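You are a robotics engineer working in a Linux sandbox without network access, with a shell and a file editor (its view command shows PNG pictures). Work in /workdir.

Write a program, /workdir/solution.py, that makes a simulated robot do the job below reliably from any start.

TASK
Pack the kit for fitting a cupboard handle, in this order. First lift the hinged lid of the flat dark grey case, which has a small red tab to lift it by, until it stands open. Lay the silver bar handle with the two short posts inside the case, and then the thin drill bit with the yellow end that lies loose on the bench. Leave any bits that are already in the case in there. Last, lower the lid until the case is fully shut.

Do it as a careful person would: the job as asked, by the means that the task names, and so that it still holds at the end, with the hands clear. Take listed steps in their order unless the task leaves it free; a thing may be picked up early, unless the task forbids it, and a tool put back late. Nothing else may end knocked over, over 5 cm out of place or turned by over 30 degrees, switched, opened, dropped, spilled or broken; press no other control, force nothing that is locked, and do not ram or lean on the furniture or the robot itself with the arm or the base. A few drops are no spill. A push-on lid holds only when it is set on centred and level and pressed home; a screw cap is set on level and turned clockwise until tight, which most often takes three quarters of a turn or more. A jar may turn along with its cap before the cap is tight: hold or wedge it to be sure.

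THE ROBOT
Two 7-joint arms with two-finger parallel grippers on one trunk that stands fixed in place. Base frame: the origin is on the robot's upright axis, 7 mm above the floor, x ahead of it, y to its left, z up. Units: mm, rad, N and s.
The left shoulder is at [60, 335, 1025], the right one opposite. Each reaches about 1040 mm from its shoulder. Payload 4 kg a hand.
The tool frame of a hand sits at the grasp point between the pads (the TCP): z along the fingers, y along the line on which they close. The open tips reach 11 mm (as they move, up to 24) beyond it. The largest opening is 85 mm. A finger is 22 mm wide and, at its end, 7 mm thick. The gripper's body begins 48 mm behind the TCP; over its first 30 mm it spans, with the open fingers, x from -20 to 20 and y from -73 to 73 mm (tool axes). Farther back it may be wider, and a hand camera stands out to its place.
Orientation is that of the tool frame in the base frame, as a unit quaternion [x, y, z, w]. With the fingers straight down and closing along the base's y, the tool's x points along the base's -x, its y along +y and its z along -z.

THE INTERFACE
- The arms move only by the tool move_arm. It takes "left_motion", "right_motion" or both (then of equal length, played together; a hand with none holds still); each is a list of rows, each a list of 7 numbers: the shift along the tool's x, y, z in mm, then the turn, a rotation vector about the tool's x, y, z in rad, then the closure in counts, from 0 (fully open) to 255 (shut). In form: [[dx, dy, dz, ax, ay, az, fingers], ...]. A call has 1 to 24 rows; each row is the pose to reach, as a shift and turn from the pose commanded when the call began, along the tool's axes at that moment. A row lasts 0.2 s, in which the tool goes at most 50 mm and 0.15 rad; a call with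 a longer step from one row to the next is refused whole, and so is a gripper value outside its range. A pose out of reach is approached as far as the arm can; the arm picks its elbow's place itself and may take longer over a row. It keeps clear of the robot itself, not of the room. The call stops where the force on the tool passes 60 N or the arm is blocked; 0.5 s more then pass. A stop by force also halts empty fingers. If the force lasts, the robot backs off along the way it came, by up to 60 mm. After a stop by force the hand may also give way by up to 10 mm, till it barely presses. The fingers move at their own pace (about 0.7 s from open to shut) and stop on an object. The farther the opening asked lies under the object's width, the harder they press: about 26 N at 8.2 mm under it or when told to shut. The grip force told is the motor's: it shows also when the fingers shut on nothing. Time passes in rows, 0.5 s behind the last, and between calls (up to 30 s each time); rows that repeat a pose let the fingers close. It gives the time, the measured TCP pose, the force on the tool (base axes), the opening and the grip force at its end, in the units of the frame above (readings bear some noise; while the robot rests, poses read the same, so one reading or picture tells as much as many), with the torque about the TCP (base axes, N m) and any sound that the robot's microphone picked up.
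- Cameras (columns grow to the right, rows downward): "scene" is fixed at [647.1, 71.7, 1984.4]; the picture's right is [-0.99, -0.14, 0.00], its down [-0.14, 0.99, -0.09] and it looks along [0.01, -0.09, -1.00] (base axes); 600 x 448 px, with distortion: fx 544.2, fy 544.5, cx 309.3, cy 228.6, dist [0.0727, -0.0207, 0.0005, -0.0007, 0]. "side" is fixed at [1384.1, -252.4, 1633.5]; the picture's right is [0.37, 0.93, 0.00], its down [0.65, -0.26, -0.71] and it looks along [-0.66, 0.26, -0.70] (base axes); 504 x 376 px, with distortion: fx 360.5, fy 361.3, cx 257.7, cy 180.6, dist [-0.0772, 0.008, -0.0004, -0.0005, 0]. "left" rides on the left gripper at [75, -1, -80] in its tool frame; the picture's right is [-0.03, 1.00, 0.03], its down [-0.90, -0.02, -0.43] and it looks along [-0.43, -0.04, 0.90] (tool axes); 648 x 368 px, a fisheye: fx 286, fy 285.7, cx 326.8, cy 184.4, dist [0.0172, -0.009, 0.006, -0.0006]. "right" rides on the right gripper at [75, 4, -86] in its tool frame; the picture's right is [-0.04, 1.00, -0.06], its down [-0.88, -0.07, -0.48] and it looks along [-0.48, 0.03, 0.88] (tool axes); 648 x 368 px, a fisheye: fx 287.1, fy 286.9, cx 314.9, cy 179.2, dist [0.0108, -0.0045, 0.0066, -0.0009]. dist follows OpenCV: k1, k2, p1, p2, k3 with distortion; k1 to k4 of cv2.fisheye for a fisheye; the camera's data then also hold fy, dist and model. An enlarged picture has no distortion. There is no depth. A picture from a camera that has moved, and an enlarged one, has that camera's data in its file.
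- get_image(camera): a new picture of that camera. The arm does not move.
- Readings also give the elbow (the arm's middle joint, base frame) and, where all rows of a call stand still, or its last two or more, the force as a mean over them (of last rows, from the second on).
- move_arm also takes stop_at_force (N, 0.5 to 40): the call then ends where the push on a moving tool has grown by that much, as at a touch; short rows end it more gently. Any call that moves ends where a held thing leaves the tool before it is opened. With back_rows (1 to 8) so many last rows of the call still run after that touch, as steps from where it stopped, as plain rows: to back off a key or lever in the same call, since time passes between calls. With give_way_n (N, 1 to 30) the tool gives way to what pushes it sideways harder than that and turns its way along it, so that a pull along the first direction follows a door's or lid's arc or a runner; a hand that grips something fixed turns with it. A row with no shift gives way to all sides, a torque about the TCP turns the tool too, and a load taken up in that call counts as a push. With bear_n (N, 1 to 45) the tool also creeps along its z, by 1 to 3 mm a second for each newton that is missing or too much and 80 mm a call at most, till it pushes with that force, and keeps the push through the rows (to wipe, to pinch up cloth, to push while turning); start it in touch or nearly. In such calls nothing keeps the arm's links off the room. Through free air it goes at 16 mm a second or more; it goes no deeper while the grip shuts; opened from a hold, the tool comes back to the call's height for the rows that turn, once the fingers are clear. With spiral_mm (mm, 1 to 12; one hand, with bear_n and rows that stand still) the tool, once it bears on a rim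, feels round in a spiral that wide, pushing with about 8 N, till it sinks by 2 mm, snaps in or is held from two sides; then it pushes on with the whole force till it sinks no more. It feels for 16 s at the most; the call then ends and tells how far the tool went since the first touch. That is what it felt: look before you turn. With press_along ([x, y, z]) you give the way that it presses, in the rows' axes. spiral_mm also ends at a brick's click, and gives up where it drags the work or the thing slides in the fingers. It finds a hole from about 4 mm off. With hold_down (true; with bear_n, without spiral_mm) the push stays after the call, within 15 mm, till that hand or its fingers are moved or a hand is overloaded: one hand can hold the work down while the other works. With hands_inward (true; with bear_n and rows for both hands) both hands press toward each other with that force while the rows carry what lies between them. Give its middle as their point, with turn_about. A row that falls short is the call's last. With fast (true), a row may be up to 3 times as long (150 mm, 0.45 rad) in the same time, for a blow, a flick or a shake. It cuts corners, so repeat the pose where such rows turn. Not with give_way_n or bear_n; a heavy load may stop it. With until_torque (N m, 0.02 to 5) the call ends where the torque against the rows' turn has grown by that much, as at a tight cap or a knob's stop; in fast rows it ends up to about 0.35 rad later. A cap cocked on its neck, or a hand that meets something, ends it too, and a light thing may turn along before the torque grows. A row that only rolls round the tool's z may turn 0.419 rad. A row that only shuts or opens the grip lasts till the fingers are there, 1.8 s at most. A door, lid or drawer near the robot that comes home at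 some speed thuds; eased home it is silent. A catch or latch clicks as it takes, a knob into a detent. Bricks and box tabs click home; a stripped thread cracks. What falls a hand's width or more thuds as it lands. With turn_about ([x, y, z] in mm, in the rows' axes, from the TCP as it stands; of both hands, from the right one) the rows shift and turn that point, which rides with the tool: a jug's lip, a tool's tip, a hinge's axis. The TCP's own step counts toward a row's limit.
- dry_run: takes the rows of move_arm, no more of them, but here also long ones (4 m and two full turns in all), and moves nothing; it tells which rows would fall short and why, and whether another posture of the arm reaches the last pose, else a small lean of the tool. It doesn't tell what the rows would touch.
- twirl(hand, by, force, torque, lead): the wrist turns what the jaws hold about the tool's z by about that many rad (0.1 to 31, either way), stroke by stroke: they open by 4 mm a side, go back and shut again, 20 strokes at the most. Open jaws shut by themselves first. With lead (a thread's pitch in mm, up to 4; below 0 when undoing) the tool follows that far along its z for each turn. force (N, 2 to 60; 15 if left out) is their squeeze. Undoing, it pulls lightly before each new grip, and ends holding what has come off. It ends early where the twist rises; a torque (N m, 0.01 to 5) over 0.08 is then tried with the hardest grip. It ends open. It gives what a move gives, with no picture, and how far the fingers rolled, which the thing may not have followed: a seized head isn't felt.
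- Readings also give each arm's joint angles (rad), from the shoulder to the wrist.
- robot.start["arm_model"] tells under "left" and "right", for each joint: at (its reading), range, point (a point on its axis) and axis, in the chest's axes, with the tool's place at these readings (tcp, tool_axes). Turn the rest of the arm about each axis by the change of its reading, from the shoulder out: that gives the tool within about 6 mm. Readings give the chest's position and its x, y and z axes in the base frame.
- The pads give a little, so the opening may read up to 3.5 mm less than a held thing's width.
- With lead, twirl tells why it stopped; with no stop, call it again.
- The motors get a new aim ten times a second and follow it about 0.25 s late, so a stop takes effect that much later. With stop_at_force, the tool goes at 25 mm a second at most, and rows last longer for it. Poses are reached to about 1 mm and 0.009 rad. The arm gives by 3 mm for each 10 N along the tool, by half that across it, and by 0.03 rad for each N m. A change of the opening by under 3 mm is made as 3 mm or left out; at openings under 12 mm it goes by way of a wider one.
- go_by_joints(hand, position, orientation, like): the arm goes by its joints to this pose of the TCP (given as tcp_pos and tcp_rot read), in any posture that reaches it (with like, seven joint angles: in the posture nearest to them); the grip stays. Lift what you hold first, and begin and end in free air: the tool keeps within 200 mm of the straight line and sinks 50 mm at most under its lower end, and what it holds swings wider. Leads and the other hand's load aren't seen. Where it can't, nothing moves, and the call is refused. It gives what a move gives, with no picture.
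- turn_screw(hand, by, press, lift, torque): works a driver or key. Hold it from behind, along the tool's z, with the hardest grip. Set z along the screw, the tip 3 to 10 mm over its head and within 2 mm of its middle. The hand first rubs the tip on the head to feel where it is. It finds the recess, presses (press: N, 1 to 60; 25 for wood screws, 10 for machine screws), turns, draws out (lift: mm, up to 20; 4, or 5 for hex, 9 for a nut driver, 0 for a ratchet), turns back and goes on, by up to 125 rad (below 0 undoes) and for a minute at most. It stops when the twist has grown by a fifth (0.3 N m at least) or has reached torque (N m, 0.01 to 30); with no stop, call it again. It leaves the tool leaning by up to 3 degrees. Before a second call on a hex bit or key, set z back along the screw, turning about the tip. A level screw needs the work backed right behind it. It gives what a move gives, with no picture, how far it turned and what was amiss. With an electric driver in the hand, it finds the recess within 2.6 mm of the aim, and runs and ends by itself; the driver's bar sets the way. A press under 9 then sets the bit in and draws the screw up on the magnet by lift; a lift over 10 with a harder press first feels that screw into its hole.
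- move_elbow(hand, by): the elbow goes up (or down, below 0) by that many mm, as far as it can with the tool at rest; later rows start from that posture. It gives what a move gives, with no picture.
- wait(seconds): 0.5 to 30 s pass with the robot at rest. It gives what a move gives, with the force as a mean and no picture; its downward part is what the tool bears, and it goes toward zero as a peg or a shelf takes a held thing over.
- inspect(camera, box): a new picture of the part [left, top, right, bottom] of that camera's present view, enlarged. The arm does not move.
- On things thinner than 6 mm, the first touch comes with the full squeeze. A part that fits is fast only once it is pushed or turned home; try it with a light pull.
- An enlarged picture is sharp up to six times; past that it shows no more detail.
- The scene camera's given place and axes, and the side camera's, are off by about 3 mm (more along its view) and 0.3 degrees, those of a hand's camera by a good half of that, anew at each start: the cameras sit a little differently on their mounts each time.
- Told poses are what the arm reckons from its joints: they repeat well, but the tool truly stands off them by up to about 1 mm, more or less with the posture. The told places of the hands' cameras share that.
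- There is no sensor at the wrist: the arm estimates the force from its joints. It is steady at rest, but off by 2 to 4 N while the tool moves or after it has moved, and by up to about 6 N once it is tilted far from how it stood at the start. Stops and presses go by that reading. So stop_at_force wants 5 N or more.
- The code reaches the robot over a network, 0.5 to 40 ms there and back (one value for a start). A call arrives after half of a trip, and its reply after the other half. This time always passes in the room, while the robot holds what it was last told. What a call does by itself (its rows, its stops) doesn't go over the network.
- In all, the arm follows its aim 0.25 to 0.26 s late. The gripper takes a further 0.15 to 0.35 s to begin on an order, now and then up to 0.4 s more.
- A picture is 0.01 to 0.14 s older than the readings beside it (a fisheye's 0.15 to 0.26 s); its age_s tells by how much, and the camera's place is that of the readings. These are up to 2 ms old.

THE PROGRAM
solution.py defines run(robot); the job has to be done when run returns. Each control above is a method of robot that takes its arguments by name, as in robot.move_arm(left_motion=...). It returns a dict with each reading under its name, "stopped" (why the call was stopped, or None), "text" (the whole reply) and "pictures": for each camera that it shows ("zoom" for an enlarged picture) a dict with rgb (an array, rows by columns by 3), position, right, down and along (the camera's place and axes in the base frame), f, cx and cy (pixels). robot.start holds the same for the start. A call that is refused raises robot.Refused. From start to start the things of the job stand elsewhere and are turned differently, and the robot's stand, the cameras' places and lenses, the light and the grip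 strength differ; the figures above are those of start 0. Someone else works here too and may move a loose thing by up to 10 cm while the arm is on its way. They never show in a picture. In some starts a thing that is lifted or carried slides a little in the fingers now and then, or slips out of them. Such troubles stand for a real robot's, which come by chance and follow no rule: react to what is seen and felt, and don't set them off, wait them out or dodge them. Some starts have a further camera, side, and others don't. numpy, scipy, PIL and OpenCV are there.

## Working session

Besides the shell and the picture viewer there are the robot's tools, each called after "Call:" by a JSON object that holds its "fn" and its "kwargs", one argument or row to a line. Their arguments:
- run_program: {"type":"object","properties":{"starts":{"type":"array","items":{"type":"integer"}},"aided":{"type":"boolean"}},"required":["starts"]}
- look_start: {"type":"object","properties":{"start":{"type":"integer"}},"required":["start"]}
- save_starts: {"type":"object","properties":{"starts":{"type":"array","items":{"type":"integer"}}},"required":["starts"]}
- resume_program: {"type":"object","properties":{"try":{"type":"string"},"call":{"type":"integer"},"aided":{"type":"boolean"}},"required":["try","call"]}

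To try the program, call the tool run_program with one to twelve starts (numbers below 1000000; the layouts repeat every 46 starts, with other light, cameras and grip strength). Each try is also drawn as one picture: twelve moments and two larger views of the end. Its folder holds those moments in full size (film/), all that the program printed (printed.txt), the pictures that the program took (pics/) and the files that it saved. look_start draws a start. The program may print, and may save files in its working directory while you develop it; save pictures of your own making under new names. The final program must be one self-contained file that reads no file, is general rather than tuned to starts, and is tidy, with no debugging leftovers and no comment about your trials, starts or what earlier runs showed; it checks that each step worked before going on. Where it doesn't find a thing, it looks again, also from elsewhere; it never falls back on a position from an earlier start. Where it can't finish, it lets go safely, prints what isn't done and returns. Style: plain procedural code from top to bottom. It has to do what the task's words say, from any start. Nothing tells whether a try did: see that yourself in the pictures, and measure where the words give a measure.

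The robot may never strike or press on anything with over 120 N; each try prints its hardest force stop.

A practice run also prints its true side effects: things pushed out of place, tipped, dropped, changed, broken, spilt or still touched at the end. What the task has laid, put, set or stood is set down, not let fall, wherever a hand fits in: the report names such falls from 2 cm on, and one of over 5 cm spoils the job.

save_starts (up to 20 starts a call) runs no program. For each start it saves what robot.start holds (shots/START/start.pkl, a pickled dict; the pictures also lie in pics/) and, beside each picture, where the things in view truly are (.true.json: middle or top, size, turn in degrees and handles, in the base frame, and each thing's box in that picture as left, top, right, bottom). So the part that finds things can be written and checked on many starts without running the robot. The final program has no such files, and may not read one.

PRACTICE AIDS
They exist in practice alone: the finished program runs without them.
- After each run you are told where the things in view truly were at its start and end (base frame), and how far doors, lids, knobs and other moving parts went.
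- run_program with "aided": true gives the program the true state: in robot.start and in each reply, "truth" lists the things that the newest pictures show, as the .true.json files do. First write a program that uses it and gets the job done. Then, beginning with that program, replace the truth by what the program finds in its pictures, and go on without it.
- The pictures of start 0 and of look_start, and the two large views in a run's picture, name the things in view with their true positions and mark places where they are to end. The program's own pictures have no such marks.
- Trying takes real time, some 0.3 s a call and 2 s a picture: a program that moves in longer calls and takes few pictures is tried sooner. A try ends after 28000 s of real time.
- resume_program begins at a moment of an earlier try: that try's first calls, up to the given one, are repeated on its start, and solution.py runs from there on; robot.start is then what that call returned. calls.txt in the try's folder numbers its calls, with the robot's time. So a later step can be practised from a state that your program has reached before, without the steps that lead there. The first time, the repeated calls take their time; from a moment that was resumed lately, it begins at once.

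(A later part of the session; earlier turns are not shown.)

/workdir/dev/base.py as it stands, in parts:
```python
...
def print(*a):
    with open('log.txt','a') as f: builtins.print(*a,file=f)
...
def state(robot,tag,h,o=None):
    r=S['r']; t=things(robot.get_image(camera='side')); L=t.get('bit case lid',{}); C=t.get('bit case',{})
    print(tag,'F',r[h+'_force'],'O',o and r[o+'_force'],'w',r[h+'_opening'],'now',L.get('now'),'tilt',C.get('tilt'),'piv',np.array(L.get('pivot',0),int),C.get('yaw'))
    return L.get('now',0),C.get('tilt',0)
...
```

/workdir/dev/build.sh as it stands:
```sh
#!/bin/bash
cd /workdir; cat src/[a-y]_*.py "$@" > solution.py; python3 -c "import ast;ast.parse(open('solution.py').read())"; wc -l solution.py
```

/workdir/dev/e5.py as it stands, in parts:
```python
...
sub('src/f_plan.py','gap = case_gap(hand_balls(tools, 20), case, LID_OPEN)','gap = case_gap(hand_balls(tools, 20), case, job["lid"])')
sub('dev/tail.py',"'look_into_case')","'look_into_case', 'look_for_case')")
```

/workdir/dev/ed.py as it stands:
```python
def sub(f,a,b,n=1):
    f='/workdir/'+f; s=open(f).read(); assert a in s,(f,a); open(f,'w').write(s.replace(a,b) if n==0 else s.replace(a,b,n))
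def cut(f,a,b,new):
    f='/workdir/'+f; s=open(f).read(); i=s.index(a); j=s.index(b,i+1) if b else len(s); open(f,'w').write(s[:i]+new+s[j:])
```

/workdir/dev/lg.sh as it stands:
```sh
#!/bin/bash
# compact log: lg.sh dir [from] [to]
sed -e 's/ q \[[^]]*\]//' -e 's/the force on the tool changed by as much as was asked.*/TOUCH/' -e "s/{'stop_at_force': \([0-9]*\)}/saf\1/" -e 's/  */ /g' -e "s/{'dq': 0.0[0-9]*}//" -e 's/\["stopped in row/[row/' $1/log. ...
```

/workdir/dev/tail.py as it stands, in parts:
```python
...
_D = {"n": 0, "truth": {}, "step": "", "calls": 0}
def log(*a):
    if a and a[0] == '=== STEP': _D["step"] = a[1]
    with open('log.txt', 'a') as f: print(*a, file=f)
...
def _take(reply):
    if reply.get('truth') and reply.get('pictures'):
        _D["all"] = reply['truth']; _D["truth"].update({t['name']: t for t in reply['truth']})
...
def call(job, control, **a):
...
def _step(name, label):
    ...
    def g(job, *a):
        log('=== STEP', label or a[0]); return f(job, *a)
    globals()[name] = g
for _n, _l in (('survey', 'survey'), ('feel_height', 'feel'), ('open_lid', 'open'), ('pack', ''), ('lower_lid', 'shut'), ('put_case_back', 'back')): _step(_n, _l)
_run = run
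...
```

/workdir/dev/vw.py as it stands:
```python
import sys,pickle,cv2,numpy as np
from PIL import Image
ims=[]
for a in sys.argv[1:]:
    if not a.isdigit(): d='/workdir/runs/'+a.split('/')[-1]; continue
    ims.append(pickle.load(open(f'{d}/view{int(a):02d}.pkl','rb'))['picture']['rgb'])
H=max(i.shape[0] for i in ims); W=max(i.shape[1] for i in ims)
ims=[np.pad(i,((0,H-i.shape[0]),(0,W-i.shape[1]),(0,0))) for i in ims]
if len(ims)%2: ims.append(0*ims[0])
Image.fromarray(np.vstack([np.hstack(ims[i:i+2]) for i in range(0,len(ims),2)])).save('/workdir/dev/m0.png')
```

```bash
cd /workdir; python3 dev/sm.py runs/025_* | sed 's/The handle and.*//' | cut -c1-420; sed -n '/STEP open/,$p' runs/025_start24/log.txt | grep -v "move [lr] n1 \|^lift\|go_b" > /tmp/log.txt; W=175 dev/lg.sh /tmp 1 62
```

```text
13: |OPE slideT relT9 lid98/92.3(0.9) lid93/92.3(0.8) lid100/97.8(0.9) lid98/97.8(0.9) |HAN s0.64 laid5 sh4196 |BIT s0.83 laid2 sh1020 |SHU lid98/97.8(0.9) pr8.2 fl2.06 |BAC slideT pr1.9 pr2.1 pr2.0 fl1.96 
14: |OPE nowork drawT slideT relT7 lid98/94.2(1.0) lid95/94.2(0.9) |HAN notran s0.39 scene s0.9 notran s0.39 drawT s0.66 laid2 sh2588 |BIT s0.73 laid9 sh748 |SHU lid93/94.2(1.0) pr6.7 fl0.38 |BAC slideT drawT fl-0.1 
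15: |OPE slideT relT5 lid97/92.2(0.8) lid92/92.2(0.8) lid99/98.8(0.9) lid99/98.8(0.9) |HAN notran s0.74 drawT s0.74 laid0 sh2844 |BIT s0.68 laid1 sh892 |SHU lid99/98.8(0.9) pr4.6 fl-0.0 |BAC slideT fl-0.1 
18: |OPE slideT relT7 lid99/92.5(0.9) lid92/92.5(0.9) lid101/99.9(0.9) lid100/99.9(0.9) |HAN s0.45 scene s0.85 s0.48 laid5 sh2420 |BIT s0.87 laid2 sh1924 |SHU lid100/100.0(0.9) pr5.5 fl-0.4 |BAC slideT fl0.02 
19: |OPE slideT relT6 lid97/96.4(0.9) lid94/96.4(0.9) lid100/100.0(0.9) lid99/100.0(0.9) |HAN s0.77 laid7 sh3788 |BIT s0.84 laid2 sh1484 |SHU lid99/100.0(0.9) fl0.52 |BAC slideT fl0.26 
20: |OPE slideT relT6 lid100/97.1(0.9) lid97/97.1(0.9) |HAN s0.84 laid5 sh3140 |BIT s0.82 laid0 sh1124 |SHU lid97/97.1(0.9) pr5.7 fl1.13 |BAC slideT fl-0.0 
21: |OPE slideT relT5 lid98/92.6(0.9) lid92/92.6(0.9) lid100/99.2(0.9) lid99/99.2(0.9) |HAN s0.85 laid6 sh3764 |BIT s0.75 laid1 sh2068 |SHU lid99/99.2(0.9) pr3.7 fl0.0 |BAC slideT fl-0.0 
22: |OPE slideT relT8 lid98/95.8(0.9) lid95/95.8(0.9) |HAN s0.74 laid6 sh3088 |BIT s0.81 laid2 sh796 |SHU lid94/95.8(0.9) pr6.4 fl0.22 |BAC slideT fl0.08 
23: |OPE slideT relT8 lid95/91.0(1.0) lid89/91.0(1.0) !take_standing_tab lid91/91.0(1.0) lid98/98.5(1.0) lid96/98.5(1.0) |HAN s0.59 laid7 sh2976 |BIT s0.82 laid1 sh1092 |SHU lid98/98.5(1.0) pr5.8 fl-0.0 |BAC slideT fl-0.1 
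24: |OPE slideT relT8 lid97/85.2(0.9) lid84/85.2(0.9) lid100/98.5(0.9) lid98/98.5(0.9) |HAN s0.75 !carry_into_case s0.72 s0.74 laid14 SLIP@101 !carry_into_case s0.15 scene sh2032 scene s0.49 scene s0.41 scene s0.4 scene s0.43 scene s0.32 scene s0.25 s0.67 notran s0.34 scene s0.49 scene s0.41 scene s0.38 scene s0.43 scene s0.41 scene s0.24 s0.67 notran s0.33 drawF notran s0.34 scene s0.49 scene s0.41 scene s0.41 scene
25: |OPE slideT relT9 lid99/96.9(1.0) lid97/96.9(1.0) |HAN notran s0.5 scene s0.86 notran s0.51 drawT s0.52 s0.79 laid4 sh3500 |BIT s0.79 laid1 sh1460 |SHU lid96/96.9(1.0) pr3.8 fl0.20 |BAC slideT fl0.50 
26: |OPE slideT relT7 lid96/90.0(0.9) lid89/90.0(0.9) lid99/99.1(1.0) lid98/99.1(1.0) |HAN notran s0.86 drawT s0.78 s0.72 laid1 sh2888 |BIT s0.83 laid1 sh1480 |SHU lid99/99.1(1.0) pr6.1 fl-0.1 |BAC slideT fl-0.1 
=== STEP open
plan_work_place [] {'cost': 8.73, 'hand': 'right', 'pinch': [0.0, 0.0, -1.0], 'way': array([ 449.2, -460. , 849.4, 75.3])} 4.8s
 PIC 8 right T case [ 664. -699. 850. 160.] lid -0.0 H [ 497.4 -940.5 850. -36. ] B [ 393. -759.5 850. 178. ]
match [0.5 0.9]
check_case ['right'] -> True case [ 665.5 -701.6 849.4 159.4] real 83
 19 move r n2 t44 [ 574. -666.7 931.6] F [-0.5 0.7 0.3] w 62.3 0.0 
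 20 move r n13 t47 [ 580.4 -670.1 903.2] F [ 0.1 0.3 -0.9] w 62.3 0.1 saf12 
take_shut_tab ['right'] -> True case [ 667.4 -702.3 849.4 159.4] real 96
 22 move r n24 t54 [ 517.8 -505.5 903.3] F [ 0.7 -3.2 2.1] w 50.0 20.6 
 23 move r n24 t59 [ 476. -374. 903.1] F [ 2.1 -2.5 2.5] w 50.0 21.1 
 26 move r n5 t63 [ 473.5 -369.5 972. ] F [-0.1 1.4 -1.6] w 68.4 0.0 
slide_case [] -> True case [ 450.6 -459.5 849.4 75.2] real 141
 PIC 9 right T case [ 451. -459. 850. 75.] lid -0.0 H [ 497.4 -940.5 850. -36. ] B [ 393. -759.5 850. 178. ]
match [0.3 0.8]
check_case ['right'] -> True case [ 448.4 -462.2 849.4 74.9] real 150
 32 move r n2 t70 [ 469. -384.7 923.1] F [-1.2 0.1 0.6] w 62.3 0.1 
 33 move r n12 t73 [ 471.7 -377.6 901.4] F [-0.6 0.4 -1.9] w 62.3 0.0 saf12 
take_shut_tab ['right'] -> True case [ 447.9 -464.1 849.4 74.9] real 164
 38 move l n3 t84 [ 488.9 -313.4 877.3] F [ 1.1 -1.9 0.6] w 0.0 15.2 
 39 move l n9 t87 [ 476.4 -356.7 876.9] F [0.5 0.2 0.7] w 0.0 14.7 saf12 
 49 move l n6 t95 [ 476.8 -356.3 876.9] F [-0.7 -0.9 0.9] w 0.0 15.2 
 49 move r n6 t95 [ 471.8 -376.2 924. ] F [-0.8 2.8 -0.2] w 50.0 20.7 
release_catch ['right'] -> True case [ 447.9 -464.1 849.4 74.9] real 235
 50 move l n8 t97 [ 488.6 -314. 917.1] F [ 0.9 0.7 -0.4] w 0.0 15.3 
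 53 move r n24 t109 [ 461.3 -418.6 1024. ] F [ 0.3 -0.1 -1.6] w 50.0 21.0 
 54 move r n24 t115 [ 433.1 -520.9 1082.8] F [-0.3 4.7 11.1] w 50.0 21.0 
 55 move r n7 t116 [ 422.9 -559.1 1084.9] F [-0.1 3.9 17.5] w 50.0 20.4 
 57 move r n3 t119 [ 415.6 -584.1 1113.1] F [ 0.3 0.5 -1.5] w 68.8 0.0 
 PIC 10 right T case [ 440. -499. 850. 74.] lid 85.2 H [ 497.4 -940.5 850. -36. ] B [ 393. -759.5 850. 178. ]
lid seen 97 0.9450904
 PIC 11 right T case [ 440. -499. 850. 74.] lid 85.2 H [ 497.4 -940.5 850. -36. ] B [ 393. -759.5 850. 178. ]
match [0.9 0. ]
look_into_case [] -> True case [ 438.1 -500.2 849.4 74. ] real 329
lid seen 84 0.927345
 67 move r n15 t134 [ 425. -548.5 1071. ] F [-0.6 1. -1.5] w 62.3 0.0 saf12 
take_standing_tab [] -> True case [ 438.1 -500.2 849.4 74. ] real 351
 70 move r n10 t139 [ 411.4 -596.1 1075.5] F [-0.4 -0.3 -3.2] w 49.6 20.7 
 72 move r n4 t142 [ 403.8 -618.8 1113.1] F [-0.6 0.6 -0.1] w 67.6 0.0 
 PIC 12 right T case [ 437. -504. 850. 74.] lid 98.5 H [ 497.4 -940.5 850. -36. ] B [ 393. -759.5 850. 178. ]
lid seen 100 0.8686183
 PIC 13 right T case [ 437. -504. 850. 74.] lid 98.5 H [ 497.4 -940.5 850. -36. ] B [ 393. -759.5 850. 178. ]
match [0.9 0. ]
look_into_case [] -> True case [ 434.7 -505.6 849.4 73.7] real 380
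lid seen 98 0.91540074
=== STEP handle
plan_transfer ['handle'] {'cost': 5.71, 'hand': 'right', 'grasp': [0.34, 0.0, -0.94], 'way': array([ 456.7, -458.9, 897.4, 523.7]), 'spot': array([51., -8., 4., 90.])} 0.9s
 PIC 14 right T case [ 437. -504. 850. 74.] lid 98.5 H [ 497.4 -940.5 850. -36. ] B [ 393. -759.5 850. 178. ]
see handle [(0.75, array([ 497.4, -938. , 849.4, 324.3])), (0.37, array([ 593. , -928.3, 849.4, 216.6]))]
 83 move r n3 t159 [ 494.5 -936.4 916.4] F [-0.1 1. 0.4] w 35.5 0.0 
 84 move r n14 t162 [ 495.2 -935.8 877. ] F [-1. 0.3 1.9] w 35.5 0.1 saf7 
 87 move r n6 t166 [ 475.1 -922.6 942.3] F [-0.5 1.2 -1.4] w 19.9 0.0 
carry_into_case ['handle'] -> False case [ 434.7 -505.6 849.4 73.7] real 421
 PIC 15 right T case [ 437. -504. 850. 74.] lid 98.5 H [ 516.2 -1022.4 850. -37. ] B [ 393. -759.5 850. 178. ]
see handle [(0.72, array([ 517.5, -1021.6, 849.4, 322.1])), (0.28, array([ 495.3, -1029.8, 849.4, 301.1]))]
plan_transfer ['handle'] {'cost': 6.34, 'hand': 'right', 'grasp': [0.5, 0.0, -0.87], 'way': array([ 456.7, -458.9, 897.4, 523.7]), 'spot': array([51., -8., 4., 90.])} 0.5s
 PIC 16 right T case [ 437. -504. 850. 74.] lid 98.5 H [ 516.2 -1022.4 850. -37. ] B [ 393. -759.5 850. 178. ]
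see handle [(0.74, array([ 519.2, -1022.5, 849.4, 323.2])), (0.35, array([ 632.8, -1019.1, 849.4, 203.5]))]
 93 move r n3 t173 [ 515.3 -1019.7 915.7] F [ 0.1 2.1 -0.7] w 35.9 0.1 
 94 move r n14 t177 [ 515.6 -1019.6 876.1] F [0.1 0.8 1.3] w 35.9 0.0 saf7 
 96 move r n4 t180 [ 514.6 -1018.9 923.8] F [-1.3 0.4 -0.8] w 11.6 20.7 
 97 move r n24 t185 [ 739.7 -642.9 924.5] F [-1.3 0.9 -0.8] w 11.6 21.1 
 98 move r n24 t190 [ 463.8 -460. 925.3] F [0.7 0.9 0.1] w 11.6 20.6 
```

```bash
cd /workdir; W=260 dev/lg.sh /tmp 63 74; grep "^  9[5-9] \|^  10[01] " runs/025_start24/log.txt | sed 's/.* q //' | cut -c1-40; cd dev; python3 vw.py 025_start24 13 17 025_start18 14 025_start14 14
```

```text
 100 move r n16 t194 [ 461.7 -459.9 894. ] F [ 0. -0.1 1.1] w 11.6 20.9 saf7 [row 13 (right hand): TOUCH
laid 14.360906335802724 14.380246312261393 [ 0. -0.1 1.1]
 101 move r n24 t200 [ 629.9 -575. 922.2] F [-1. 1. 0.2] w 0.0 17.1 ['stopped in row 24 (right hand): the held thing left the tool; the commanded pose is now the measured one']
 102 move r n24 t205 [ 543.5 -908.5 906.3] F [-0.8 2. -0.2] w 0.0 16.4 
 103 move r n8 t207 [ 515.4 -1019.7 900.7] F [-0.1 1.3 -1.3] w 0.0 16.4 
 104 move r n10 t210 [ 515.1 -1019.7 875.8] F [-1. 1.9 2.9] w 0.0 16.3 saf7 
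 106 move r n6 t213 [ 486.1 -998.4 933.6] F [ 0.7 1. -1.1] w 19.9 0.2 
carry_into_case ['handle'] -> False case [ 434.7 -505.6 849.4 73.7] real 539
 PIC 17 right T case [ 479. -648. 850. 23.] lid 100.0 H [ 556.1 -707.2 850. 51. ] B [ 393. -759.5 850. 178. ]
see handle [(0.15, array([ 411.2, -975.6, 849.4, 48.6])), (0.14, array([ 446.7, -931.4, 849.4, 236.5]))]
 PIC 18 right T case [ 479. -648. 850. 23.] lid 100.0 H [ 556.1 -707.2 850. 51. ] B [ 393. -759.5 850. 178. ]
match [0.1 0. ]
[-1.1  1.1 -0.   0.7  0.3  0.9  2.6]  
[-1.   1.1 -0.1  0.6  0.3  1.   2.6]  
[-0.7  1.1  0.3  0.5  0.2  1.3  1.9]  
[-0.6  0.8  0.6  1.2 -0.3  1.7  0.3]  
[-0.6  0.8  0.6  1.2 -0.3  1.7  0.3]  
[-0.6  0.9  0.6  1.3 -0.3  1.6  0.3] {'s
[-0.7  1.1  0.4  0.5  0.1  1.7  1.1]  ['
```

View /workdir/dev/m0.png

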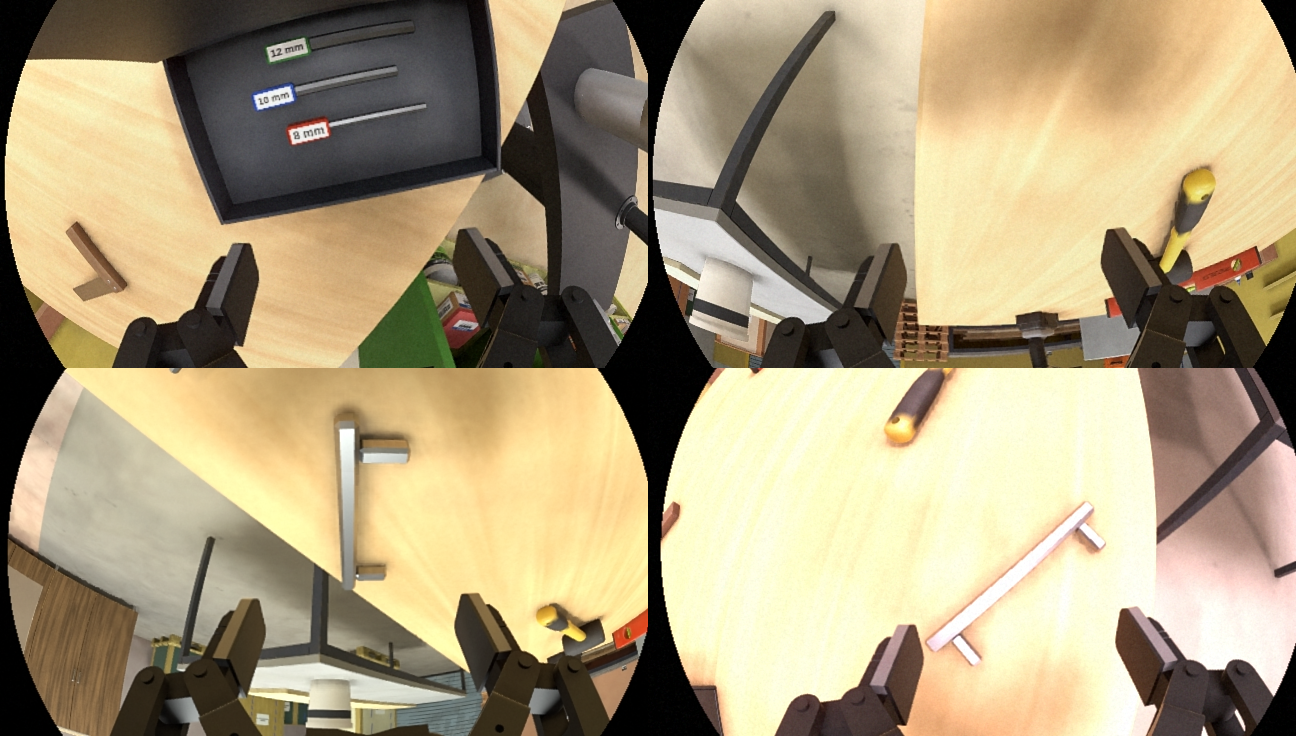

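```bash
cd /workdir; cat > dev/peek.py <<'EOF'
import numpy as np
from PIL import Image
def run(robot):
    ims=[]
    for c in ('left','right','scene'):
        r=robot.get_image(camera=c); p=r['pictures'][c]['rgb']; ims.append(np.pad(p,((0,max(0,460-p.shape[0])),(0,0),(0,0)))[:460])
    Image.fromarray(np.hstack(ims)).save('peek.png')
EOF
cp dev/peek.py solution.py; sed -n '97,102p' runs/025_start24/calls.txt | cut -c1-100
```

```text
97 185.0 s move_arm
98 190.3 s move_arm
99 191.0 s move_arm
100 194.1 s move_arm
101 199.5 s move_arm
102 204.8 s move_arm
```

Call:
{"fn": "resume_program", "kwargs": {
  "try": "025_start24",
  "call": 98,
  "aided": true
}}

```text
start 24: the program ran to its end; ended at 190 s after 3 calls; force stops 0; side effects: bit case was pushed out of place; cabinet pull is still touched; picture: runs/026_start24/film.png
truly, at the start (base frame, mm): bit case lid middle [663.0, -699.0, 890.0], turned to -0.0 degrees (shut 0.0, open 100.0); bar handle middle [505.0, -930.0, 856.0], turned -36.0 degrees; bit case top [664.0, -699.0, 854.0], turned -110.0 degrees; drill bit middle [350.0, -758.0, 858.0], turned 178.0 degrees; spray can middle [411.0, 369.0, 1300.0], turned -49.0 degrees; sealant cartridge middle [466.0, 291.0, 907.0], turned -49.0 degrees
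truly, at the end (base frame, mm): bit case lid middle [413.0, -590.0, 976.0], turned to 98.5 degrees (shut 0.0, open 100.0); bar handle middle [459.0, -471.0, 895.0], turned 164.0 degrees; bit case top [437.0, -504.0, 854.0], turned 164.0 degrees; drill bit middle [350.0, -758.0, 858.0], turned 178.0 degrees; drill bit middle [431.0, -484.0, 861.0], turned 164.0 degrees; bit case middle [437.0, -504.0, 868.0], turned 164.0 degrees; drill bit middle [441.0, -523.0, 861.0], turned 164.0 degrees; drill bit middle [413.0, -551.0, 861.0], turned 164.0 degrees; spray can middle [411.0, 369.0, 1300.0], turned -49.0 degrees; oak stain tin middle [336.0, 479.0, 1250.0], turned -52.0 degrees; sealant cartridge middle [466.0, 291.0, 907.0], turned -49.0 degrees; sealant cartridge middle [391.0, 378.0, 907.0], turned -52.0 degrees; try square middle [920.0, -496.0, 855.0], turned -2.0 degrees; screw box middle [261.0, 601.0, 1230.0], turned -52.0 degrees
truly, parts that move: bit case lid turns from 0 (shut) to 100 (open) degrees: -0 at the start, -0 to 99.9 on the way, 98.5 at the end
```

View /workdir/runs/026_start24/peek.png

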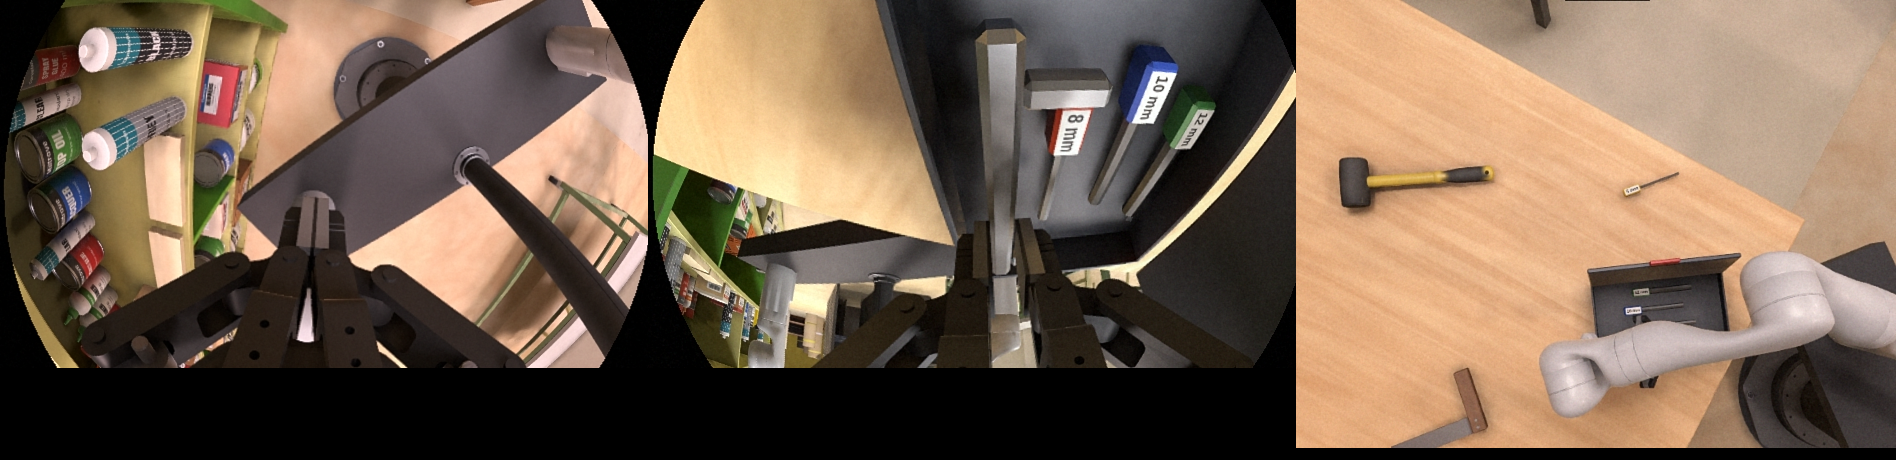

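```bash
cd /workdir; for d in runs/02[2-5]_*; do python3 - $d <<'EOF'
import sys,re
L=open(sys.argv[1]+'/log.txt').read().split('\n'); step=''
for i,l in enumerate(L):
    if l.startswith('=== STEP'): step=l.split()[2]
    if 'held thing left' in l and step in('handle','bit'):
        j=i
        while ' n1 ' not in L[j] or j==i: j-=1
        t=lambda s:int(re.search(r' t(\d+)',s).group(1)); p=lambda s:re.search(r'\[[^\]]*\]',s).group(0)
        print(sys.argv[1][5:],step,'dt',t(l)-t(L[j]),p(L[j]),p(l))
EOF
done
```

```text
022_start17 handle dt 11 [ 703.1 -251.1  867.9] [600.8  -1.6 913.3]
022_start30 handle dt 2 [ 637.2 -315.9  872.2] [ 636.3 -315.1  916.4]
022_start38 handle dt 1 [ 729.2 -128.3  878.1] [ 729.9 -126.3  924. ]
023_start5 handle dt 3 [ 753.1 -199.3  870.9] [ 712.6 -152.   917.2]
023_start8 handle dt 1 [661.4   1.2 872.6] [662.    1.6 917.1]
024_start24 handle dt 5 [ 494.3 -937.7  876.7] [ 649.7 -725.6  923.9]
024_start5 handle dt 5 [ 754.3 -198.5  869.8] [663.7 -25.7 915.2]
024_start5 handle dt 2 [696.3 -49.2 869.3] [696.8 -48.6 916.7]
025_start24 handle dt 9 [ 461.8 -460.8  923.2] [ 629.9 -575.   922.2]
```

```bash
cd /workdir/dev; cat > e7.py <<'EOF'
from ed import *
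sub('dev/tail.py','''        log('=== STEP', label or a[0]); return f(job, *a)
''','''        if label != 'raise': log('=== STEP', label or a[0])
        _pk.dump({'calls': _D['calls'], 'old': _D.get('old'), 'job': {k: (v.astype(np.float16) if k.startswith('to ') else v) for k, v in job.items() if k not in ('robot', 'reading')}}, open('state_%s.pkl' % (label or a[0]), 'wb'))
        if _D.get('stop') == (label or a[0]): raise StopIteration
        return f(job, *a)
''')
sub('dev/tail.py',"('pack', ''),","('pack', ''), ('raise_lid', 'raise'),")
cut('dev/tail.py','def run(robot)',None,'''def _init(robot):
    _D.clear(); _D.update({"n": 0, "truth": {}, "step": "", "calls": 0, "all": []}); _take(robot.start)
def run(robot):
    _init(robot); _run(robot)
''')
EOF
python3 e7.py
cat > stop.py <<'EOF'
def run(robot):
    _init(robot); _D['stop'] = 'raise'
    try: _run(robot)
    except StopIteration: pass
EOF
cat > rs.py <<'EOF'
# rs.py run state tail : builds a solution that resumes from a saved state
import sys,pickle,zlib,base64,os
d=open('/workdir/runs/%s/state_%s.pkl'%(sys.argv[1],sys.argv[2]),'rb').read()
open('/tmp/state.py','w').write('''
import zlib, base64
def _resume(robot):
    _init(robot); s = _pk.loads(zlib.decompress(base64.b64decode(%r))); _D['old'] = s['old'] or []; _D['step'] = %r; _D['maps'] = 1
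    job = {k: (v.astype(float) if k.startswith('to ') else v) for k, v in s['job'].items()}; job['robot'] = robot; job['reading'] = dict(robot.start)
    call(job, 'wait', seconds=0.5)
    return job
'''%(base64.b64encode(zlib.compress(d)),sys.argv[2]))
os.system('/workdir/dev/build.sh dev/tail.py /tmp/state.py dev/'+sys.argv[3]); print('call',pickle.loads(d)['calls'])
EOF
./build.sh dev/tail.py dev/stop.py
```

```text
1539 solution.py
```

Call:
{"fn": "run_program", "kwargs": {
  "starts": [24,26,23,20],
  "aided": true
}}

```text
start 24: the program ran to its end; ended at 103 s after 51 calls; force stops 0; side effects: bit case was pushed out of place; bit case lid is still touched; picture: runs/027_start24/film.png
truly, at the start (base frame, mm): bit case lid middle [663.0, -699.0, 890.0], turned to -0.0 degrees (shut 0.0, open 100.0); bar handle middle [505.0, -930.0, 856.0], turned -36.0 degrees; bit case top [664.0, -699.0, 854.0], turned -110.0 degrees; drill bit middle [350.0, -758.0, 858.0], turned 178.0 degrees; spray can middle [411.0, 369.0, 1300.0], turned -49.0 degrees; sealant cartridge middle [466.0, 291.0, 907.0], turned -49.0 degrees
truly, at the end (base frame, mm): bit case lid middle [447.0, -467.0, 900.0], turned to 7.0 degrees (shut 0.0, open 100.0); bar handle middle [505.0, -930.0, 856.0], turned -36.0 degrees; bit case top [447.0, -469.0, 854.0], turned 165.0 degrees; drill bit middle [350.0, -758.0, 858.0], turned 178.0 degrees; bit case middle [447.0, -469.0, 868.0], turned 165.0 degrees; spray can middle [411.0, 369.0, 1300.0], turned -49.0 degrees; oak stain tin middle [336.0, 479.0, 1250.0], turned -52.0 degrees; sealant cartridge middle [466.0, 291.0, 907.0], turned -49.0 degrees; sealant cartridge middle [391.0, 378.0,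 907.0], turned -52.0 degrees; try square middle [920.0, -496.0, 855.0], turned -2.0 degrees; screw box middle [261.0, 601.0, 1230.0], turned -52.0 degrees
truly, parts that move: bit case lid turns from 0 (shut) to 100 (open) degrees: -0 at the start, -0 to 7 on the way, 7 at the end

start 26: the program ran to its end; ended at 116 s after 53 calls; force stops 0; side effects: bit case was pushed out of place; bit case lid is still touched; picture: runs/027_start26/film.png
truly, at the start (base frame, mm): bit case lid middle [551.0, 269.0, 889.0], turned to -0.0 degrees (shut 0.0, open 100.0); bar handle middle [840.0, -131.0, 855.0], turned -66.0 degrees; bit case top [551.0, 267.0, 853.0], turned 180.0 degrees; drill bit middle [492.0, -135.0, 857.0], turned 124.0 degrees; bit case middle [551.0, 267.0, 867.0], turned 180.0 degrees
truly, at the end (base frame, mm): bit case lid middle [528.0, 123.0, 900.0], turned to 7.2 degrees (shut 0.0, open 100.0); bar handle middle [840.0, -131.0, 855.0], turned -66.0 degrees; bit case top [528.0, 124.0, 853.0], turned 24.0 degrees; drill bit middle [492.0, -135.0, 857.0], turned 124.0 degrees; bit case middle [528.0, 124.0, 867.0], turned 24.0 degrees; try square middle [801.0, 443.0, 855.0], turned 77.0 degrees
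truly, parts that move: bit case lid turns from 0 (shut) to 100 (open) degrees: -0 at the start, -0 to 7.4 on the way, 7.2 at the end

start 23: the program ran to its end; ended at 108 s after 52 calls; force stops 0; side effects: bit case was pushed out of place; bit case lid is still touched; picture: runs/027_start23/film.png
truly, at the start (base frame, mm): bit case lid middle [756.0, 226.0, 886.0], turned to -0.0 degrees (shut 0.0, open 100.0); bar handle middle [668.0, -83.0, 853.0], turned 152.0 degrees; bit case top [757.0, 225.0, 850.0], turned -112.0 degrees; drill bit middle [524.0, -95.0, 854.0], turned -136.0 degrees
truly, at the end (base frame, mm): bit case lid middle [523.0, 200.0, 896.0], turned to 6.7 degrees (shut 0.0, open 100.0); bar handle middle [668.0, -83.0, 853.0], turned 152.0 degrees; bit case top [523.0, 201.0, 850.0], turned -5.0 degrees; drill bit middle [524.0, -95.0, 854.0], turned -136.0 degrees; bit case middle [523.0, 201.0, 864.0], turned -5.0 degrees
truly, parts that move: bit case lid turns from 0 (shut) to 100 (open) degrees: -0 at the start, -0 to 6.9 on the way, 6.7 at the end

start 20: the program ran to its end; ended at 111 s after 52 calls; force stops 0; side effects: bit case was pushed out of place; bit case lid is still touched; picture: runs/027_start20/film.png
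truly, at the start (base frame, mm): bit case lid middle [600.0, 361.0, 891.0], turned to -0.0 degrees (shut 0.0, open 100.0); bar handle middle [625.0, -137.0, 857.0], turned 17.0 degrees; bit case top [599.0, 361.0, 855.0], turned 100.0 degrees; drill bit middle [540.0, 64.0, 859.0], turned 89.0 degrees; bit case middle [599.0, 361.0, 869.0], turned 100.0 degrees
truly, at the end (base frame, mm): bit case lid middle [551.0, 268.0, 901.0], turned to 6.9 degrees (shut 0.0, open 100.0); bar handle middle [625.0, -137.0, 857.0], turned 17.0 degrees; bit case top [551.0, 270.0, 855.0], turned -6.0 degrees; drill bit middle [540.0, 64.0, 859.0], turned 89.0 degrees; drill bit middle [559.0, 252.0, 862.0], turned -6.0 degrees; bit case middle [551.0, 270.0, 869.0], turned -6.0 degrees; try square middle [825.0, 546.0, 856.0], turned 20.0 degrees
truly, parts that move: bit case lid turns from 0 (shut) to 100 (open) degrees: -0 at the start, -0 to 7.1 on the way, 6.9 at the end
```

```bash
cd /workdir; wc -l src/*.py; cat src/a_head.py src/b_see.py
```

```text
   63 src/a_head.py
  115 src/b_see.py
   58 src/c_map.py
  108 src/d_things.py
  103 src/e_arm.py
  364 src/f_plan.py
  135 src/g_move.py
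  511 src/h_job.py
 1457 total
import cv2
import numpy as np
from scipy import ndimage
from scipy.spatial.transform import Rotation

UP = np.array([0.0, 0.0, 1.0])
HANDS = ("left", "right")
OTHER = {"left": "right", "right": "left"}

# A pose on the bench is (x, y, bench height, yaw). The case's own x runs from its middle to its tab.
CASE_FRONT, CASE_END, CASE_RIM, CASE_TOP = 80.0, 130.0, 36.0, 44.0
CASE_INSIDE, CASE_FLOOR = np.array([72.0, 122.0]), 4.0
TAB_LENGTH, TAB_WIDTH = 20.0, 50.0
TAB_BOX = np.array([[CASE_FRONT, -TAB_WIDTH / 2, CASE_RIM], [CASE_FRONT + TAB_LENGTH, TAB_WIDTH / 2, CASE_TOP]])
HINGE = np.array([-CASE_FRONT - 1, 0.0, CASE_TOP])
LID_STEEP, LID_OPEN = np.radians([70, 100])


# ---------------------------------------------------------------- geometry

def unit(v):
    return v / np.linalg.norm(v, axis=-1, keepdims=True)


def wrap(angle):
    return (angle + np.pi) % (2 * np.pi) - np.pi


def spin(axis, angle):
    """Rotation matrices about the coordinate axis 0, 1 or 2, one for each angle."""
    i, j = (axis + 1) % 3, (axis + 2) % 3
    m = np.zeros(np.shape(angle) + (3, 3))
    m[..., axis, axis] = 1
    m[..., i, i] = m[..., j, j] = np.cos(angle)
    m[..., j, i] = np.sin(angle)
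    m[..., i, j] = -np.sin(angle)
    return m


def apply(matrix, vector):
    return np.einsum("...ij,...j->...i", matrix, np.asarray(vector, float))


def to_base(pose, points):
    return pose[..., :3] + apply(spin(2, pose[..., 3]), points)


def to_own(pose, points):
    return apply(spin(2, -pose[..., 3]), points - pose[..., :3])


def lid_point(point, angle):
    """Where a point of the shut lid is, in the case's frame, once the lid has turned by this angle."""
    return HINGE + apply(spin(1, -np.asarray(angle)), point - HINGE)


def pose_distance(a, b):
    return np.linalg.norm(np.r_[(a - b)[:2], 150 * wrap(a[3] - b[3])])


def combinations(*choices):
    return np.stack(np.meshgrid(*choices, indexing="ij"), -1).reshape(-1, len(choices)).astype(float)


# ---------------------------------------------------------------- seeing

def project(picture, points):
    d = points - np.asarray(picture["position"])
    x, y, z = d @ picture["right"], d @ picture["down"], d @ picture["along"]
    k = list(picture.get("dist", [])) + [0.0] * 5
    if picture.get("model") == "fisheye":
        r = np.hypot(x, y) + 1e-9
        t = np.minimum(np.arctan2(r, z), 1.5)
        gain = t * (1 + k[0] * t**2 + k[1] * t**4 + k[2] * t**6 + k[3] * t**8) / r
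        a, b = x * gain, y * gain
    else:
        z = np.maximum(z, 0.75 * np.hypot(x, y) + 1e-6)
        x, y = x / z, y / z
        rr = x * x + y * y
        gain = 1 + k[0] * rr + k[1] * rr**2 + k[4] * rr**3
        a = x * gain + 2 * k[2] * x * y + k[3] * (rr + 2 * x * x)
        b = y * gain + 2 * k[3] * x * y + k[2] * (rr + 2 * y * y)
    return np.stack([picture["cx"] + picture["f"] * a, picture["cy"] + picture.get("fy", picture["f"]) * b], -1)


def sample(picture, layer, points):
    """The values of a one-channel image at the places where these points show; NaN outside."""
    uv = project(picture, points)
    return ndimage.map_coordinates(layer, [uv[..., 1], uv[..., 0]], order=1, cval=np.nan)


def redness(rgb):
    return (rgb[..., 0] - 2 * rgb[..., 1] + rgb[..., 2]) / (rgb.mean(-1) + 30)


def box_outline(low, high, counts):
    """Points round a box that spans these x and y, with their outward directions; counts for -x, +x, -y, +y."""
    points, outward = [], []
    for side, count in enumerate(counts):
        axis, end = divmod(side, 2)
        for t in (np.arange(count) + 1) / (count + 1):
            share = np.where(np.arange(2) == axis, end, t)
            points.append(np.r_[low + share * np.subtract(high, low), 0])
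            outward.append(np.eye(3)[axis] * (2 * end - 1))
    return np.array(points), np.array(outward)


def outline_contrast(picture, layer, poses, low, high, counts, angle, width):
    """For each pose, how much higher a layer is inside the outline of a box than outside; the box turns with the lid."""
    points, outward = box_outline(low[:2], high[:2], counts)
    eye = lid_point(to_own(poses, picture["position"]), -angle)[:, None]
    at_root = (points[:, 0] == CASE_FRONT) & (abs(points[:, 1]) < TAB_WIDTH * 0.8)
    wall_shows = (((eye - points) * outward).sum(-1) > 0) & ~at_root
    edge = points + np.where(wall_shows == (eye[..., 2] > high[2]), low[2], high[2])[..., None] * UP
    inner, outer = (sample(picture, layer, to_base(poses[:, None], lid_point(edge + by * outward, angle)))
                    for by in (-width, width))
    return np.tanh(np.nan_to_num(inner - outer))[:, ~at_root | (low[2] > 0)].mean(1)


def case_contrast(picture, poses, lid, width):
    """For each pose, how well dark lies inside the case's outline and red inside the tab's (each up to 1)."""
    per_mm = picture["f"] / np.linalg.norm(poses[0, :3] - picture["position"])
    width = max(width, 1.2 / per_mm)
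    rgb = cv2.GaussianBlur(picture["rgb"].astype(np.float32), (0, 0), 0.5 * width * per_mm)
    dark, red = (rgb[..., 2] - 2 * rgb[..., 0]) / 130, redness(rgb) / 0.45
    body = ([-CASE_FRONT, -CASE_END, 0], [CASE_FRONT, CASE_END, CASE_RIM if lid else CASE_TOP])
    tab = outline_contrast(picture, red, poses, *TAB_BOX, (7, 7, 7, 7), lid, width)
    if lid:
        edge_on = np.sort(lid_point(TAB_BOX, np.pi / 2), 0)
        tab = np.maximum(tab, outline_contrast(picture, red, poses, *edge_on, (7, 7, 2, 2), lid - np.pi / 2, width))
    return np.array([outline_contrast(picture, dark, poses, *body, (0 if lid else 12, 20, 8, 8), 0.0, width), tab])


def fit_case(pictures, pose, lid, widths, free_height=False):
    """Slide the outline to its best match, from coarse to fine; an open lid's tab doesn't count."""
    random = np.random.default_rng(0)
    ray = pose[:3] - pictures[0]["position"]
    for width in widths:
        for spread in (width, 0.5 * width, 0.25 * width):
            shifts = random.normal(size=(120, 4)) * spread * [1, 1, 0, 0.008]
            shifts[:, :3] += random.normal(size=(120, 1)) * spread * 2 * free_height * ray / ray[2]
            poses = pose + np.vstack([np.zeros(4), shifts, -shifts])
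            score = sum([1, lid == 0] @ case_contrast(p, poses, lid, width) for p in pictures)
            pose = poses[np.argsort(-score)[:6]].mean(0)
    return pose


def case_match(picture, pose, lid=0.0):
    """How well the case's body and its tab show at this pose."""
    return case_contrast(picture, pose[None], lid, 5)[:, 0]


def measure_lid(picture, pose):
    """The angle of the raised lid at which its tab shows best."""
    return max(np.radians(np.arange(70, 103)), key=lambda angle: case_contrast(picture, pose[None], angle, 4)[1, 0])


def search_case(picture, heights, yaws, lid):
    """Try every red patch as the tab of a lid at about this angle; gives (match, pose, lid angle) for those that fit."""
    red = redness(cv2.GaussianBlur(picture["rgb"].astype(np.float32), (0, 0), 1))
    tab = lid_point(TAB_BOX.mean(0), lid)
    spots = combinations(np.arange(1300, 100, -4), np.arange(-1200, 1200, 4), [np.median(heights) + tab[2]])
    level = np.nan_to_num(sample(picture, red, spots)).reshape(300, 600)
    level = ndimage.gaussian_filter(level, 2.5) - ndimage.gaussian_filter(level, 9)
    peaks = np.flatnonzero((level == ndimage.maximum_filter(level, 15)) & (level > 0.05))
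    camera = np.asarray(picture["position"])
    found = []
    for peak in peaks[np.argsort(-level.flat[peaks])][:6]:
        poses = combinations([0], [0], heights, yaws)
        ray = spots[peak] - camera
        tabs = camera + ray * (poses[:, 2:3] + tab[2] - camera[2]) / ray[2]
        poses[:, :2] = (tabs - to_base(poses, tab))[:, :2]
        score = case_contrast(picture, poses, lid, 9)
        if score[0].max() > 0.2:
            pose = fit_case([picture], poses[score.sum(0).argmax()], lid, (8, 4), len(heights) > 1)
            angle = lid and measure_lid(picture, pose)
            found.append((case_match(picture, pose, angle).min(), pose, angle))
    return [entry for entry in found if entry[0] > 0.3]
```

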